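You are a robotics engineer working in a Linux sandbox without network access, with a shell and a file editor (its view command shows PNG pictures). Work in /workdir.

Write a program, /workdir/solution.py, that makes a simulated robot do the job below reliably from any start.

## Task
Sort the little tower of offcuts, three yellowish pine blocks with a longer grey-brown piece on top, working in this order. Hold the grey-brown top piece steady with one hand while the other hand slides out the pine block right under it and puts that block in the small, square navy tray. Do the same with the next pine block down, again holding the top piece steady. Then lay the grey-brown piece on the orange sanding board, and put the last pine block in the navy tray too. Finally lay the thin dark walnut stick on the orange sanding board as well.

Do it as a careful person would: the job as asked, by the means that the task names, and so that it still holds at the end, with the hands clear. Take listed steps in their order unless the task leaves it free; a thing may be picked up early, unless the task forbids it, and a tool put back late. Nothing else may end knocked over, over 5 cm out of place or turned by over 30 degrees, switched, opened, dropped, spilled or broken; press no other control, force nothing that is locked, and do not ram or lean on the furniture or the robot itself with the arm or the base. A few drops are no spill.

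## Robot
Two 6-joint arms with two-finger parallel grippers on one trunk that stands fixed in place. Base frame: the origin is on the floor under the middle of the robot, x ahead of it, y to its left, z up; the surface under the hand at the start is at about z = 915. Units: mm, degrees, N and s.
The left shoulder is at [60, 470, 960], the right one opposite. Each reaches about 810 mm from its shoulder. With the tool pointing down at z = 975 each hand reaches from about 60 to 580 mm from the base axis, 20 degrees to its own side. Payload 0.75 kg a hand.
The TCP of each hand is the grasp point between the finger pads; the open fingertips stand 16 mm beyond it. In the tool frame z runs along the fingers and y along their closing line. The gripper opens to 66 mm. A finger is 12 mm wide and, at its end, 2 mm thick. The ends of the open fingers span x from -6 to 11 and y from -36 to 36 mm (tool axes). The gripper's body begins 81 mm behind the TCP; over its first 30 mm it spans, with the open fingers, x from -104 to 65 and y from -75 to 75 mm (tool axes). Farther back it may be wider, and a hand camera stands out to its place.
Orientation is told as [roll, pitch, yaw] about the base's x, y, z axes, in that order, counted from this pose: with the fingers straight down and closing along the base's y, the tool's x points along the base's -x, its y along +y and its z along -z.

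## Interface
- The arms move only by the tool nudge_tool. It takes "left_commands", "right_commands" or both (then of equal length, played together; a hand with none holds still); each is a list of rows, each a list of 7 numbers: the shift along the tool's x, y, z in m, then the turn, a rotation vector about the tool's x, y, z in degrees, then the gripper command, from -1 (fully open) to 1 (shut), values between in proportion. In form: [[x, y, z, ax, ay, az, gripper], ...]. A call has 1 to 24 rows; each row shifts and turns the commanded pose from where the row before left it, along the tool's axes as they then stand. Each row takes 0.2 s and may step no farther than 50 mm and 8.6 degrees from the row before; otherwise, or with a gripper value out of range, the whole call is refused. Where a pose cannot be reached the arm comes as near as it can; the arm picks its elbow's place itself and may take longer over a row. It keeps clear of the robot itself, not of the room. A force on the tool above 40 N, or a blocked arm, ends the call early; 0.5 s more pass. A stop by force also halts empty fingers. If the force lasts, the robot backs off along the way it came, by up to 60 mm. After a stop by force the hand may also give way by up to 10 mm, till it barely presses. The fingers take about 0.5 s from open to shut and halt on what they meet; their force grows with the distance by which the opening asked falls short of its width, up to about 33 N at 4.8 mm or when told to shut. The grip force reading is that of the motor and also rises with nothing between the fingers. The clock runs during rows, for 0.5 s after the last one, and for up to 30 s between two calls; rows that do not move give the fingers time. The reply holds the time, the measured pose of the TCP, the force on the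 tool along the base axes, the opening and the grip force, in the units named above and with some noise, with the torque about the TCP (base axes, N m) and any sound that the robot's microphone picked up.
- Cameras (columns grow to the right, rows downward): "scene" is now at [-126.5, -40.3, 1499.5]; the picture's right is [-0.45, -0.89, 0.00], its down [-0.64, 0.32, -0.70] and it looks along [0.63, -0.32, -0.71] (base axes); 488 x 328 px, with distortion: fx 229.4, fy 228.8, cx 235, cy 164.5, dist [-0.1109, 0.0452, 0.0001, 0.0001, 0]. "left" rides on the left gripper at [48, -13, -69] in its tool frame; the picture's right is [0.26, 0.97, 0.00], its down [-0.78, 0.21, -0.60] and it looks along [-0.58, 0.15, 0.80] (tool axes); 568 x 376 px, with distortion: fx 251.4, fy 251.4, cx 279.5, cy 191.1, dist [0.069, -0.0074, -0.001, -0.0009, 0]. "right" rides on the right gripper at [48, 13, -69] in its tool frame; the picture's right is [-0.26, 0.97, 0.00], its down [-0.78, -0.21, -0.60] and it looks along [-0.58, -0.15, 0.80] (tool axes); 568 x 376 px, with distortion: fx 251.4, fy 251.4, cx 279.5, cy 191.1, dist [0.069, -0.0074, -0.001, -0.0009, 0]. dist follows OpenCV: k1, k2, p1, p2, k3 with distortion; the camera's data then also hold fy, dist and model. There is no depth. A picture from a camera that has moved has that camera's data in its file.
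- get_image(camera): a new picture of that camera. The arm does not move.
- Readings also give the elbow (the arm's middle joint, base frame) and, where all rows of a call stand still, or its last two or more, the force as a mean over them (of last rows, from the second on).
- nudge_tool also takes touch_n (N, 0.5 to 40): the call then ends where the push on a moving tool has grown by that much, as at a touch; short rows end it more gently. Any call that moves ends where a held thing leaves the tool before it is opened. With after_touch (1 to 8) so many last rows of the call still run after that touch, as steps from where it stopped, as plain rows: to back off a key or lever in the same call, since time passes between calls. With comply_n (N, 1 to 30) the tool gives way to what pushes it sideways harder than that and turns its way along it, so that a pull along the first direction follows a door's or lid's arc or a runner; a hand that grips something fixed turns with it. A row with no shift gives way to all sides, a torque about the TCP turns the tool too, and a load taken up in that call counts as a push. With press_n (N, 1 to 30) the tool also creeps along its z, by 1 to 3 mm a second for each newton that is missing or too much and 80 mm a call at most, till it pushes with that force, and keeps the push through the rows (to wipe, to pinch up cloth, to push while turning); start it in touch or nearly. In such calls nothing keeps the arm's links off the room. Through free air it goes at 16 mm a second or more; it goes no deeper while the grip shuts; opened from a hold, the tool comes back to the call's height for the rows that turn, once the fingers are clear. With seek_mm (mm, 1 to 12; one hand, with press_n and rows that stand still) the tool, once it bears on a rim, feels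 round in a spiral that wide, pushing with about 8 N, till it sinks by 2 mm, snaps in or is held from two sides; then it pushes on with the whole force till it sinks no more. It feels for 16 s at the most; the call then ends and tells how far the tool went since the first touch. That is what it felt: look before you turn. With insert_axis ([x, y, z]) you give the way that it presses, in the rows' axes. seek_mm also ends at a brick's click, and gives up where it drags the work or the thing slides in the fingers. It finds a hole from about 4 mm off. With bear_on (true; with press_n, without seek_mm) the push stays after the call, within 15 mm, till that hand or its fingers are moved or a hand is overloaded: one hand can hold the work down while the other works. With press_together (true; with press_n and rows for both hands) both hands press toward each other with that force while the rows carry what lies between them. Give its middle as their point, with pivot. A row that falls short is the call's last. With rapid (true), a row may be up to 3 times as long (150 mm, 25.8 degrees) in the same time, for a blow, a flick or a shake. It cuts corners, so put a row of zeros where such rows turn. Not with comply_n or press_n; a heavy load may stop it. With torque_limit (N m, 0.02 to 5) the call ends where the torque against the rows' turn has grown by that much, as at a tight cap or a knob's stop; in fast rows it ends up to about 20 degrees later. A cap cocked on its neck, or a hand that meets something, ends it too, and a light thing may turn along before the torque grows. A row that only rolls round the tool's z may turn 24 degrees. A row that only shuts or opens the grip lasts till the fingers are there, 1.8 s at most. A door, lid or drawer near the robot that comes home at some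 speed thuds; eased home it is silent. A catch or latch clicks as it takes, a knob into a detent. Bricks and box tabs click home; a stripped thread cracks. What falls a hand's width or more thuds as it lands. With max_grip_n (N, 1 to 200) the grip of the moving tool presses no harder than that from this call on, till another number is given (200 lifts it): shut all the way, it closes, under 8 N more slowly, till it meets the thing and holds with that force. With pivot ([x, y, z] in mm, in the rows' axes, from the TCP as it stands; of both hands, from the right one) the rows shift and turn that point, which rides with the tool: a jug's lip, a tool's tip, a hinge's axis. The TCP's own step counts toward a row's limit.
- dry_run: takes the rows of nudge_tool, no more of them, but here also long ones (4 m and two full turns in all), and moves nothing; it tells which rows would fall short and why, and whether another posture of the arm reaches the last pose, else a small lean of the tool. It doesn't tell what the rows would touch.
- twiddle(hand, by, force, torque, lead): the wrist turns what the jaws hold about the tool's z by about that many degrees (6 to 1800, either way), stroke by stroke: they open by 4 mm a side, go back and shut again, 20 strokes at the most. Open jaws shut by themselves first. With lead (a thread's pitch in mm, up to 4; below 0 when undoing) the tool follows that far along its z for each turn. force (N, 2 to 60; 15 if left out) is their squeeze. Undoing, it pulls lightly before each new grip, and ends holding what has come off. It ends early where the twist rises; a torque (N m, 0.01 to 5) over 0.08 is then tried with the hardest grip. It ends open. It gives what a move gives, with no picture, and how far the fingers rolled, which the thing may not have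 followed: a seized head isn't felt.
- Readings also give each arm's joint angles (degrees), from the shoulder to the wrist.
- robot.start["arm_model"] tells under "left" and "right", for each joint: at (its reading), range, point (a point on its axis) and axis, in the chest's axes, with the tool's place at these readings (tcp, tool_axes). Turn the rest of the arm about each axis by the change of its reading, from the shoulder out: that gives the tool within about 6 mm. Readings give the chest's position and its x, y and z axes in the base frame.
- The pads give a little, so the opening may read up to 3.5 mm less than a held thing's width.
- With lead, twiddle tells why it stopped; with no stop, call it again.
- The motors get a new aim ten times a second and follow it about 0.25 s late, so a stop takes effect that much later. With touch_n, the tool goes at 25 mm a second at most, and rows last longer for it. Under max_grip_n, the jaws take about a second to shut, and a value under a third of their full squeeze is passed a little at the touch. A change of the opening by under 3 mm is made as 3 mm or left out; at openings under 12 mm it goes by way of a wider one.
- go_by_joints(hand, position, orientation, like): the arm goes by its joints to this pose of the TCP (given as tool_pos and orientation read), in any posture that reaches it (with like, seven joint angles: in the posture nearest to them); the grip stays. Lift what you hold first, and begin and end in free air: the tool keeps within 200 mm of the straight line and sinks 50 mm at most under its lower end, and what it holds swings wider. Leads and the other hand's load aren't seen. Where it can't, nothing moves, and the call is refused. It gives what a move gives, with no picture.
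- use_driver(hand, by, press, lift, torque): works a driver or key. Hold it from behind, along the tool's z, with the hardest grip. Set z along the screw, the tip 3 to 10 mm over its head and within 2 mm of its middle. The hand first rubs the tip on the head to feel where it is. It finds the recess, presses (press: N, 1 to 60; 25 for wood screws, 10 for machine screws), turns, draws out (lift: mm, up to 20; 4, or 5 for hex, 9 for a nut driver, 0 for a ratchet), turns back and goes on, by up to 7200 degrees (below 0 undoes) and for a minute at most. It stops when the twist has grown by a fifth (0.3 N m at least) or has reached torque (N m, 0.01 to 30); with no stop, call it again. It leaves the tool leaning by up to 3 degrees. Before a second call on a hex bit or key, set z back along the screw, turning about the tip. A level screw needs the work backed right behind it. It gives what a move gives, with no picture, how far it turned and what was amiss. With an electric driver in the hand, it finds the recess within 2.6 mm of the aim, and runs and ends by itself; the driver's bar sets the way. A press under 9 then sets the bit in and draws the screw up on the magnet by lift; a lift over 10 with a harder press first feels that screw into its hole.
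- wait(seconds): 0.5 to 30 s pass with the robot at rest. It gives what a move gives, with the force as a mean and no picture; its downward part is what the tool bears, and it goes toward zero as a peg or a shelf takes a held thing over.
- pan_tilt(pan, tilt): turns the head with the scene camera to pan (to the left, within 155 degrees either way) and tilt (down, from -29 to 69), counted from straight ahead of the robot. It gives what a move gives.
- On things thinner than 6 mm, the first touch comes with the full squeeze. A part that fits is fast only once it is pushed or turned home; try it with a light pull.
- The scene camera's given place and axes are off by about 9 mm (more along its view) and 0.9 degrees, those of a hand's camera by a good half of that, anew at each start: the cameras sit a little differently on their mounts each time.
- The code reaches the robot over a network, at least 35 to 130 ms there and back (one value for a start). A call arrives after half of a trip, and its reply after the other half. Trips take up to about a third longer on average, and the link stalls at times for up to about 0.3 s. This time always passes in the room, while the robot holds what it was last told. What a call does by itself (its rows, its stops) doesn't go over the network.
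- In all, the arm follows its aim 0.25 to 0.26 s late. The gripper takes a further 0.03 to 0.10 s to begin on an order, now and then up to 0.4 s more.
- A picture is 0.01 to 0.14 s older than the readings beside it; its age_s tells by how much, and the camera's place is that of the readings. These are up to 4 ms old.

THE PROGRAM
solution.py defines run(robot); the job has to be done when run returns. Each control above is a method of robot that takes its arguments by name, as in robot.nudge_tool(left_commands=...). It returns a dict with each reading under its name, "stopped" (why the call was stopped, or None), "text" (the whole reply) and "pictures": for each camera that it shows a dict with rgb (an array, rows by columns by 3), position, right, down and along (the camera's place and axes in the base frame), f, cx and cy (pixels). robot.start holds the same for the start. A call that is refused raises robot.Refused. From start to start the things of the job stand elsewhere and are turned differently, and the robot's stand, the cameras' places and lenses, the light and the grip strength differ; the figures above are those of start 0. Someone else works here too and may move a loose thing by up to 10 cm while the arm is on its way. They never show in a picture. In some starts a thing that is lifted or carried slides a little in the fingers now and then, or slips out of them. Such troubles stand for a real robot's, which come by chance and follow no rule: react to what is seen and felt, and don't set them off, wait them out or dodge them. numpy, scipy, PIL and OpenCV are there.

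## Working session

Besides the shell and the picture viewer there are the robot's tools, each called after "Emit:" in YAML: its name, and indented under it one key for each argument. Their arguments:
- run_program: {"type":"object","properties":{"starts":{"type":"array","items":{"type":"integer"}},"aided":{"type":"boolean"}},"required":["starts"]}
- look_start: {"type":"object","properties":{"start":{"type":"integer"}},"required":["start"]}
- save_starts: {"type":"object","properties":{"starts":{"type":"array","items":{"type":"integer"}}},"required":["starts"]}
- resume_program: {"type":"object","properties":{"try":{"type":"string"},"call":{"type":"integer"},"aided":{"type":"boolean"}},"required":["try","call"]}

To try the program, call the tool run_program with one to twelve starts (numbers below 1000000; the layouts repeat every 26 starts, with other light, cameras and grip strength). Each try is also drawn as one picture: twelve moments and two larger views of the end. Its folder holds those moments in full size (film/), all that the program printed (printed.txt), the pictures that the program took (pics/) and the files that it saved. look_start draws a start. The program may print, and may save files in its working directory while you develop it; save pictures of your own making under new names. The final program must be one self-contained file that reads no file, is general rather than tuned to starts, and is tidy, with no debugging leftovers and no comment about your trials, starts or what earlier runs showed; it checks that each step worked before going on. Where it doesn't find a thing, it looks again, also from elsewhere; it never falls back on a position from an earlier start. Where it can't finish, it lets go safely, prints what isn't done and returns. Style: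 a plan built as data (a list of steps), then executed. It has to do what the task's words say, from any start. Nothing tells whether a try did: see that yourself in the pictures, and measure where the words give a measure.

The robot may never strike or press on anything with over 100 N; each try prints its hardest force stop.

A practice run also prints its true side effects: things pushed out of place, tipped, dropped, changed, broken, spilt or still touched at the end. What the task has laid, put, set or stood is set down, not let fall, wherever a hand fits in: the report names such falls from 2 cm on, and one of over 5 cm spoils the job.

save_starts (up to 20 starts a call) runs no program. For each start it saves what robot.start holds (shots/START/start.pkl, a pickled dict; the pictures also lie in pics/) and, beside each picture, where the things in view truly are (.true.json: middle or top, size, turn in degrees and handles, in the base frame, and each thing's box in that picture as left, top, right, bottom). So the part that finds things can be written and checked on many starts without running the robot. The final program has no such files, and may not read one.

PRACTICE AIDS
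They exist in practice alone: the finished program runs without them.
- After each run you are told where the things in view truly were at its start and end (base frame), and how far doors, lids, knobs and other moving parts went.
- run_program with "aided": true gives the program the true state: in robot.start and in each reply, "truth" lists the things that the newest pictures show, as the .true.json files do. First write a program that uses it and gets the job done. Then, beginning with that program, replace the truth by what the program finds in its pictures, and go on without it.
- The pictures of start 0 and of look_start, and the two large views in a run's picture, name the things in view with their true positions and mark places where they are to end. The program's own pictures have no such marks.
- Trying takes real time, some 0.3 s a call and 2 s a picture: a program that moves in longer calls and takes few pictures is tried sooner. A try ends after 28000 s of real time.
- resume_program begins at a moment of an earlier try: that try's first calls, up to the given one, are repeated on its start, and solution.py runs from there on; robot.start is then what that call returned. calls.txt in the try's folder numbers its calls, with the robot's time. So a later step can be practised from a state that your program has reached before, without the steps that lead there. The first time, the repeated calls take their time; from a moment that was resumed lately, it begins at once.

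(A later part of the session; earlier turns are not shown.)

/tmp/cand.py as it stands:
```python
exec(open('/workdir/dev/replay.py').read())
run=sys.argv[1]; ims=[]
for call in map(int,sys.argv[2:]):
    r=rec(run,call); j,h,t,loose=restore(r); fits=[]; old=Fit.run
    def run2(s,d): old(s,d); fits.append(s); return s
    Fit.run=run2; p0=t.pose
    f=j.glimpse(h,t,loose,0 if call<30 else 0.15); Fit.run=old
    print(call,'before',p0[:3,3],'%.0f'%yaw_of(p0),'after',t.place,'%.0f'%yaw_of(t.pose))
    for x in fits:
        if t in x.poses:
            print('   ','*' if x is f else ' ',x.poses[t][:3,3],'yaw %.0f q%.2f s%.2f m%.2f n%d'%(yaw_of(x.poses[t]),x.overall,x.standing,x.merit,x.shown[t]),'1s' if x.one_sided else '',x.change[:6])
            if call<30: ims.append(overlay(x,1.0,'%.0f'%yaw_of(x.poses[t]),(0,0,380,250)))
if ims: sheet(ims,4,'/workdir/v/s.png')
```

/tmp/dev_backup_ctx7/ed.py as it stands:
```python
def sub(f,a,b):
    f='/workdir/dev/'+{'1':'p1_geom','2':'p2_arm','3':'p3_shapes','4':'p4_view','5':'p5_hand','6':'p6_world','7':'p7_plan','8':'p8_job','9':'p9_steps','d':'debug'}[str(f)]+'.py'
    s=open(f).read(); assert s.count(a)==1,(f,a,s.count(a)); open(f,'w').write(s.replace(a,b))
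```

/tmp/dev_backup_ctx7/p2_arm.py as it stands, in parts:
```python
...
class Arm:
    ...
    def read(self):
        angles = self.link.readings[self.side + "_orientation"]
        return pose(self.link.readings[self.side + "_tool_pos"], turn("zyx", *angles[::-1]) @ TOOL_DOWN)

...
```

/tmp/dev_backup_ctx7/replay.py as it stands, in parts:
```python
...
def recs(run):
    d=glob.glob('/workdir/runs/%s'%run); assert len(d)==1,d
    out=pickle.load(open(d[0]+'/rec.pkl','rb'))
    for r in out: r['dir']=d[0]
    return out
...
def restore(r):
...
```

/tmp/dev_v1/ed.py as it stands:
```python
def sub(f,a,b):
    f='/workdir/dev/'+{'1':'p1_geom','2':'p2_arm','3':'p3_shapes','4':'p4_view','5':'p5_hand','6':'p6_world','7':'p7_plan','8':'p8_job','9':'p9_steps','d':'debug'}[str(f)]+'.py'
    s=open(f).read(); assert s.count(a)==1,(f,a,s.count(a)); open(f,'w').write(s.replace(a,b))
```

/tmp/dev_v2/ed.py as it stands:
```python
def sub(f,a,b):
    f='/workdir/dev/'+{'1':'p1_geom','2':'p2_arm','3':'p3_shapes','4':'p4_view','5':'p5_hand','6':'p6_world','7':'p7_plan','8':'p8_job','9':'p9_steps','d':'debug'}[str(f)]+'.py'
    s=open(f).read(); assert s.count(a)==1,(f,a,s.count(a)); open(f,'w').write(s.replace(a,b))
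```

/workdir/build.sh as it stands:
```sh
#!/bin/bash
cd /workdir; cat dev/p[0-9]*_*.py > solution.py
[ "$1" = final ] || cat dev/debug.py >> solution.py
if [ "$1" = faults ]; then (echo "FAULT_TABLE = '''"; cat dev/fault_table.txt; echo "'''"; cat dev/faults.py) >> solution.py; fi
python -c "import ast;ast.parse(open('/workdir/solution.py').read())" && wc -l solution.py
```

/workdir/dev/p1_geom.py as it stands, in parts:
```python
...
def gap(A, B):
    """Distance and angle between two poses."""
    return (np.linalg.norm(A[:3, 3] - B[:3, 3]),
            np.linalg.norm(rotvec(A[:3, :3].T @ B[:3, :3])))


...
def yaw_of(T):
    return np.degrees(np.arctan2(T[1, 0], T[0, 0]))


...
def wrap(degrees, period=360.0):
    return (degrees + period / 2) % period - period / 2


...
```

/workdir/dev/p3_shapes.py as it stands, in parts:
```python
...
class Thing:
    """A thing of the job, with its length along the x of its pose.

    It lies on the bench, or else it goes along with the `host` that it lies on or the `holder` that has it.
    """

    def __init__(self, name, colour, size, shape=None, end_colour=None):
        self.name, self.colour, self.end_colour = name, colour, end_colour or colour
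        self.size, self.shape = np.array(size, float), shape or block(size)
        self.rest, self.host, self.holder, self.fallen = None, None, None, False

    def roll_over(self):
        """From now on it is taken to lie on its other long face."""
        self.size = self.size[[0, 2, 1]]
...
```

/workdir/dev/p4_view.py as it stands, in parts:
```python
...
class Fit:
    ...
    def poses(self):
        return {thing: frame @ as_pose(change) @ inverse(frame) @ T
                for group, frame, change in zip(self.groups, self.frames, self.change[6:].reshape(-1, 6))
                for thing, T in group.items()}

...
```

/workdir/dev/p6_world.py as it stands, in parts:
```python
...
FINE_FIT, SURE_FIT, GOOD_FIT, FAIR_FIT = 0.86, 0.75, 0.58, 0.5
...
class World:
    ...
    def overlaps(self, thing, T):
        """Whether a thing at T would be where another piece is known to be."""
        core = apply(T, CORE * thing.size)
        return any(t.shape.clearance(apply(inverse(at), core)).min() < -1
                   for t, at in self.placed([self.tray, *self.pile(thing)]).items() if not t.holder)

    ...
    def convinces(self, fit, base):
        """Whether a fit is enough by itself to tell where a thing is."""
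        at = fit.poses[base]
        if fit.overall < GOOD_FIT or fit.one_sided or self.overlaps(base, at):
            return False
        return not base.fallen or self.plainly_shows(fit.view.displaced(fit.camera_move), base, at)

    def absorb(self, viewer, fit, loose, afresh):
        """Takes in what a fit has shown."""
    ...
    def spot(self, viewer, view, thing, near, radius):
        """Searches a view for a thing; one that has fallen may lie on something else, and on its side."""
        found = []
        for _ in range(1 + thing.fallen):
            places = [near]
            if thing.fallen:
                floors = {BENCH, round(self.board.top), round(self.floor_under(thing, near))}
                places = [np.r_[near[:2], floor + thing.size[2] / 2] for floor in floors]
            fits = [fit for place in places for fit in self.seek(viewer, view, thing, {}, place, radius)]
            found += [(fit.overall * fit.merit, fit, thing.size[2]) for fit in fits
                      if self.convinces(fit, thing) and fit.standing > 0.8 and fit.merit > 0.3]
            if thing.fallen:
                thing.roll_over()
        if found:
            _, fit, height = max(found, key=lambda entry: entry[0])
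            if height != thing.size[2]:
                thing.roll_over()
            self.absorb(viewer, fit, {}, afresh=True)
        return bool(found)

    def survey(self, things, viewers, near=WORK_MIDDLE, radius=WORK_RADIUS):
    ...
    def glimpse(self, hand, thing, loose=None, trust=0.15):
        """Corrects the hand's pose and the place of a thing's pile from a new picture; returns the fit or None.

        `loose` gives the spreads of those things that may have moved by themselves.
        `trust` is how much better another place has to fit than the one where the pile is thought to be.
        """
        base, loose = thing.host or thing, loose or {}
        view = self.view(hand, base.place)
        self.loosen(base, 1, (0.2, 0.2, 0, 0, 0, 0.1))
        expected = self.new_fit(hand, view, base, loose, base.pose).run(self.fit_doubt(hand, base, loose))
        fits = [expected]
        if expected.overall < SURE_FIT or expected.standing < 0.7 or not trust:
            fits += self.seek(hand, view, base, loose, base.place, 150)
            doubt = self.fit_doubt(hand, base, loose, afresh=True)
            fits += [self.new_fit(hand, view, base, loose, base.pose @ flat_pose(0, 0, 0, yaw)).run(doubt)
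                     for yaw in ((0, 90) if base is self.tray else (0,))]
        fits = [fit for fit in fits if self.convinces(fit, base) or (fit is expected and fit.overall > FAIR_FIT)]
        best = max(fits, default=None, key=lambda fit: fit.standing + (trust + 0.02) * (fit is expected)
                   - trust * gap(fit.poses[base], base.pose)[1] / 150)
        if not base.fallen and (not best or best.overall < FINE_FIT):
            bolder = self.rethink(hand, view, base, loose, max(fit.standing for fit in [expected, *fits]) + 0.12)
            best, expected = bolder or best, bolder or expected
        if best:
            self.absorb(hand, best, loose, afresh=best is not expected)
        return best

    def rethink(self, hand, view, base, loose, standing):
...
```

```bash
cd /workdir; python - <<'EOF'
exec(open('/workdir/dev/ed.py').read())
sub(6,'''        """Whether a fit is enough by itself to tell where a thing is."""
        at = fit.poses[base]
        if fit.overall < GOOD_FIT or fit.one_sided or self.overlaps(base, at):
''','''        """Whether a fit is enough to tell where a thing is. One side of it does not show that it lies elsewhere."""
        at = fit.poses[base]
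        elsewhere = base.rest is None or gap(at, base.pose)[0] > 30
        if fit.overall < GOOD_FIT or (elsewhere and fit.one_sided) or self.overlaps(base, at):
''')
EOF
cat > /tmp/flip.py <<'EOF'
exec(open('/workdir/dev/replay.py').read())
n=0
for d in sorted(glob.glob('/workdir/runs/019_*')+glob.glob('/workdir/runs/02[04]_*'))[int(sys.argv[1])::2]:
    run=os.path.basename(d); R=recs(run); true=yaw_of(R[-1]['state']['things']['navy tray'][0]); out=[]
    for r in R:
        if 'near' in r or r['thing']!='navy tray': continue
        j,h,t,loose=restore(r); b=abs(wrap(yaw_of(t.pose)-true,180))>45; p=t.place
        f=j.glimpse(h,t,loose,0 if r['call']<30 else 0.15); a=abs(wrap(yaw_of(t.pose)-true,180))>45; n+=1
        if a or b or not f or np.linalg.norm(t.place-p)>10: out.append('%d:%s>%s q%.2f d%.0f'%(r['call'],'ox'[int(b)],'ox'[int(a)],f.overall if f else 0,np.linalg.norm(t.place-p)))
    if out: print(run,*out,sep='  ',flush=True)
print(n,'looks')
EOF
export OMP_NUM_THREADS=1; time (python /tmp/flip.py 0 > /tmp/o0 2>&1 & python /tmp/flip.py 1 > /tmp/o1 2>&1; wait); cat /tmp/o0 /tmp/o1
```

```text
019_start265  16:o>o q0.88 d13
019_start271  16:o>o q0.84 d11  185:o>x q0.91 d7
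024_start1055  17:x>o q0.82 d10  112:x>o q0.92 d18  115:x>o q0.99 d12  128:x>x q0.75 d1  211:x>x q0.91 d1  214:x>x q0.66 d21  218:x>x q0.83 d6  221:x>o q0.98 d9
024_start1060  16:o>o q0.80 d11
144 looks
019_start262  189:o>x q0.91 d5  192:x>o q0.99 d2  205:o>o q0.84 d23
019_start272  16:x>o q0.92 d11
137 looks
real	1m49.894s
user	3m5.913s
sys	0m7.417s
```

```bash
cd /workdir; sed -i 's/if call<30: ims.append/if 1: ims.append/; s/(0,0,380,250)/(0,0,480,250)/; s/sheet(ims,4/sheet(ims,3/' /tmp/cand.py; export OMP_NUM_THREADS=1; python /tmp/cand.py 019_start262 189; python /tmp/cand.py 019_start271 185; grep -E '^\[(185|188|189) ' runs/019_start271/log.txt | cut -c1-150
```

```text
189 before [584.   58.1 942.5] -179 after [579.2  56.8 942.5] -88
      [584.4  57.7 942.5] yaw -179 q0.60 s0.66 m0.62 n118  [-0.5  0.4 -0.3 -0.1 -0.  -0. ]
      [584.9  57.  942.5] yaw -179 q0.68 s0.72 m0.66 n119  [-0.   0.  -0.1 -0.  -0.2  0. ]
    * [579.2  56.8 942.5] yaw -88 q0.91 s1.09 m0.81 n88  [-0.  -0.1  1.  -0.5  0.  -0. ]
185 before [539.8  21.1 942.5] -102 after [544.8  15.7 942.5] -12
      [540.2  21.  942.5] yaw -102 q0.69 s0.56 m0.14 n103 1s [-0.4  0.2 -0.3  0.1  0.1 -0.2]
      [562.5 133.8 942.5] yaw 166 q0.32 s0.36 m0.18 n93  [-0.1 -0.2  0.1 -0.   0.   0. ]
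      [530.5  23.8 942.5] yaw -102 q0.78 s0.64 m0.16 n81 1s [-0.3  0.7 -0.3  0.1  0.1 -0. ]
      [541.   20.9 942.5] yaw -102 q0.69 s0.56 m0.14 n103 1s [-0.   0.  -0.2  0.1  0.  -0. ]
    * [544.8  15.7 942.5] yaw -12 q0.91 s0.91 m0.12 n104 1s [ 0.   0.  -0.3  0.2  0.1  0. ]
[185 298s]    held middle pine block ['0.90'] moved [-0.3  0.1  0.5] [ 0.  -0.2  0.3] w 28.9
[185 298s]  look l navy tray  n6 q0.69 s0.56 nav0.69/103 corr 1.1 0.3 | err 
[185 298s]   spot worth 6.1 [540.3  21.1 957.4] h-43.4 d60.8 r-0.0 drop 0
[188 304s]    held middle pine block ['0.82', '0.82', '0.82'] moved [-0.4 -0.1  0.3] [-0.1  0.1 -0. ] w 28.8
[188 304s]  look l navy tray  n4 q0.99 s1.31 nav0.99/107 corr 1.4 0.3 | err 
```

View /workdir/v/s.png

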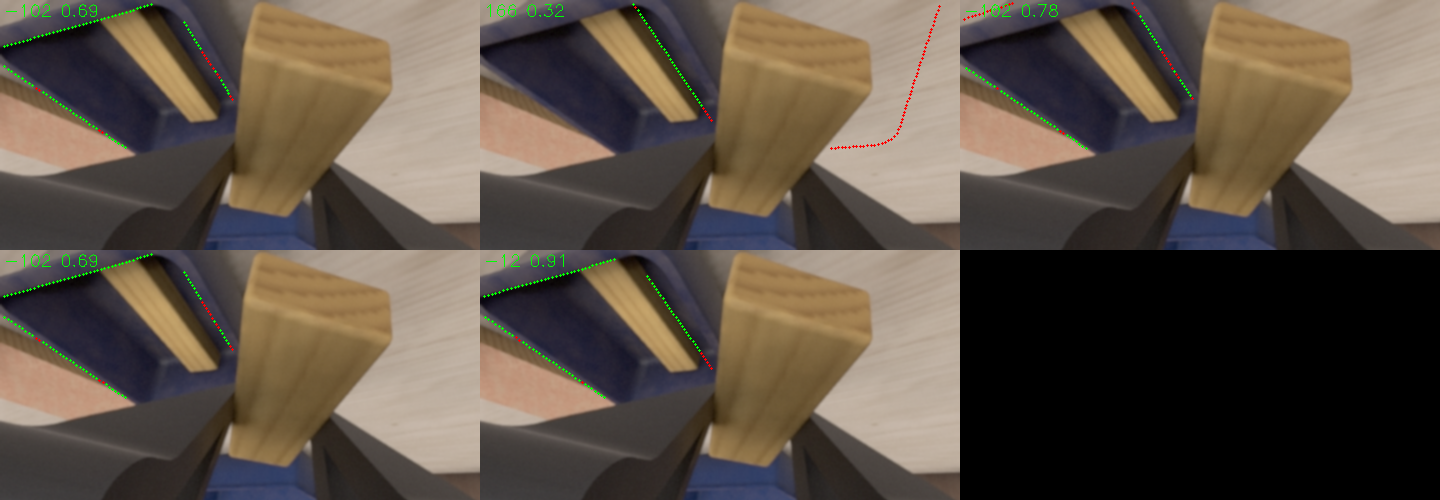

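```bash
cd /workdir; python - <<'EOF'
exec(open('/workdir/dev/ed.py').read())
sub(3,'''    It lies on the bench, or else it goes along with the `host` that it lies on or the `holder` that has it.
''','''    It lies on the bench, or else it goes along with the `host` that it lies on or the `holder` that has it.
    Its `surety` is the best standing of a fit since it was found; it takes a better one to turn it right round.
''')
sub(3,'''        self.rest, self.host, self.holder, self.fallen = None, None, None, False
''','''        self.rest, self.host, self.holder, self.fallen, self.surety = None, None, None, False, 0.0
''')
sub(6,'''            self.absorb(viewer, fit, {}, afresh=True)
''','''            self.absorb(viewer, fit, {}, afresh=True)
            thing.surety = 0.0
''')
sub(6,'''        best = max(fits, default=None''','''        fits = [fit for fit in fits if gap(fit.poses[base], base.pose)[1] < 60 or fit.standing > base.surety]
        best = max(fits, default=None''')
sub(6,'''            self.absorb(hand, best, loose, afresh=best is not expected)
''','''            self.absorb(hand, best, loose, afresh=best is not expected)
            base.surety = max(base.surety, best.standing)
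''')
EOF
sed -n '/def glimpse/,/def look(/p' dev/p6_world.py; ./build.sh
cat > /tmp/flip.py <<'EOF'
exec(open('/workdir/dev/replay.py').read())
n=0
for d in sorted(glob.glob('/workdir/runs/019_*')+glob.glob('/workdir/runs/02[04]_*'))[int(sys.argv[1])::2]:
    run=os.path.basename(d); R=recs(run); true=yaw_of(R[-1]['state']['things']['navy tray'][0]); out=[]; sur={False:0,True:0}
    for r in R:
        if 'near' in r or r['thing']!='navy tray': continue
        j,h,t,loose=restore(r); b=abs(wrap(yaw_of(t.pose)-true,180))>45; p=t.place; t.surety=sur[b]
        f=j.glimpse(h,t,loose,0 if r['call']<30 else 0.15); a=abs(wrap(yaw_of(t.pose)-true,180))>45; n+=1; sur[a]=max(sur[a],t.surety)
        if a or b or not f: out.append('%d:%s>%s q%.2f d%.0f'%(r['call'],'ox'[int(b)],'ox'[int(a)],f.overall if f else 0,np.linalg.norm(t.place-p)))
    if out: print(run,*out,sep='  ',flush=True)
print(n,'looks')
EOF
export OMP_NUM_THREADS=1; (python /tmp/flip.py 0 > /tmp/o0 2>&1 & python /tmp/flip.py 1 > /tmp/o1 2>&1; wait); cat /tmp/o0 /tmp/o1
```

```text
    def glimpse(self, hand, thing, loose=None, trust=0.15):
        """Corrects the hand's pose and the place of a thing's pile from a new picture; returns the fit or None.

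        `loose` gives the spreads of those things that may have moved by themselves.
        `trust` is how much better another place has to fit than the one where the pile is thought to be.
        """
        base, loose = thing.host or thing, loose or {}
        view = self.view(hand, base.place)
        self.loosen(base, 1, (0.2, 0.2, 0, 0, 0, 0.1))
        expected = self.new_fit(hand, view, base, loose, base.pose).run(self.fit_doubt(hand, base, loose))
        fits = [expected]
        if expected.overall < SURE_FIT or expected.standing < 0.7 or not trust:
            fits += self.seek(hand, view, base, loose, base.place, 150)
            doubt = self.fit_doubt(hand, base, loose, afresh=True)
            fits += [self.new_fit(hand, view, base, loose, base.pose @ flat_pose(0, 0, 0, yaw)).run(doubt)
                     for yaw in ((0, 90) if base is self.tray else (0,))]
        fits = [fit for fit in fits if self.convinces(fit, base) or (fit is expected and fit.overall > FAIR_FIT)]
        fits = [fit for fit in fits if gap(fit.poses[base], base.pose)[1] < 60 or fit.standing > base.surety]
        best = max(fits, default=None, key=lambda fit: fit.standing + (trust + 0.02) * (fit is expected)
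                   - trust * gap(fit.poses[base], base.pose)[1] / 150)
        if not base.fallen and (not best or best.overall < FINE_FIT):
            bolder = self.rethink(hand, view, base, loose, max(fit.standing for fit in [expected, *fits]) + 0.12)
            best, expected = bolder or best, bolder or expected
        if best:
            self.absorb(hand, best, loose, afresh=best is not expected)
            base.surety = max(base.surety, best.standing)
        return best

    def rethink(self, hand, view, base, loose, standing):
        """Tries whether the hand's flaws have been misjudged; if so, returns a fit that beats the given standing."""
        doubt, slots = self.doubt.copy(), self.slots[hand]
        self.doubt[slots, slots] += np.square(0.7 * hand.SPREAD)
        fit = self.new_fit(hand, view, base, loose, base.pose).run(self.fit_doubt(hand, base, loose))
        well_seen = fit.overall > SURE_FIT and sum(fit.shown.values()) >= 60
        if well_seen and fit.standing > standing and self.convinces(fit, base):
            return fit
        self.doubt = doubt

    def look(self, hand, thing, loose=None, trust=0.15):
2065 solution.py
024_start1055  17:x>o q0.82 d10  112:x>o q0.92 d18  115:x>o q0.99 d12  128:x>x q0.75 d1  211:x>x q0.91 d1  214:x>x q0.66 d21  218:x>x q0.83 d6  221:x>o q0.98 d9
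144 looks
019_start262  192:x>o q0.99 d2
019_start272  16:x>o q0.92 d11
137 looks
```

```bash
cd /workdir; ls; cat build.sh; ls runs | tail -5; wc -l dev/p*.py
```

```text
build.sh
dev
pics
runs
sh.py
shots
solution.py
start0
v
#!/bin/bash
cd /workdir; cat dev/p[0-9]*_*.py > solution.py
[ "$1" = final ] || cat dev/debug.py >> solution.py
if [ "$1" = faults ]; then (echo "FAULT_TABLE = '''"; cat dev/fault_table.txt; echo "'''"; cat dev/faults.py) >> solution.py; fi
python -c "import ast;ast.parse(open('/workdir/solution.py').read())" && wc -l solution.py
024_start1057
024_start1058
024_start1059
024_start1060
024_start1061
  108 dev/p1_geom.py
  220 dev/p2_arm.py
  160 dev/p3_shapes.py
  348 dev/p4_view.py
  192 dev/p5_hand.py
  276 dev/p6_world.py
  137 dev/p7_plan.py
  235 dev/p8_job.py
  250 dev/p9_steps.py
 1926 total
```

```bash
cd /workdir; ./build.sh; cat dev/sum.sh
```

```text
2065 solution.py
#!/bin/bash
# short digest of debug logs for a run number
for d in /workdir/runs/$1_*; do
  echo "$(basename $d) lowq: $(grep '  look ' $d/log.txt | sed 's/.* q\([0-9.]*\) .*/\1/' | sort -n | head -3 | tr '\n' ' ') maxcorr: $(grep '  look ' $d/log.txt | sed 's/.* corr \([0-9.]*\) .*/\1/' | sort -rn | head -2 | tr '\n' ' ') drops: $(grep 'spot worth' $d/log.txt | sed 's/.*drop //' | sort -rn | head -1) minworth: $(grep 'spot worth' $d/log.txt | sed 's/.*worth \(\S*\).*/\1/' | sort -n | head -1) pushes: $(grep -c push_tray $d/log.txt)"
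  grep -E 'TROUBLE|STOP|FAILED|SOUND|Traceback' $d/log.txt | cut -c1-170
done
```

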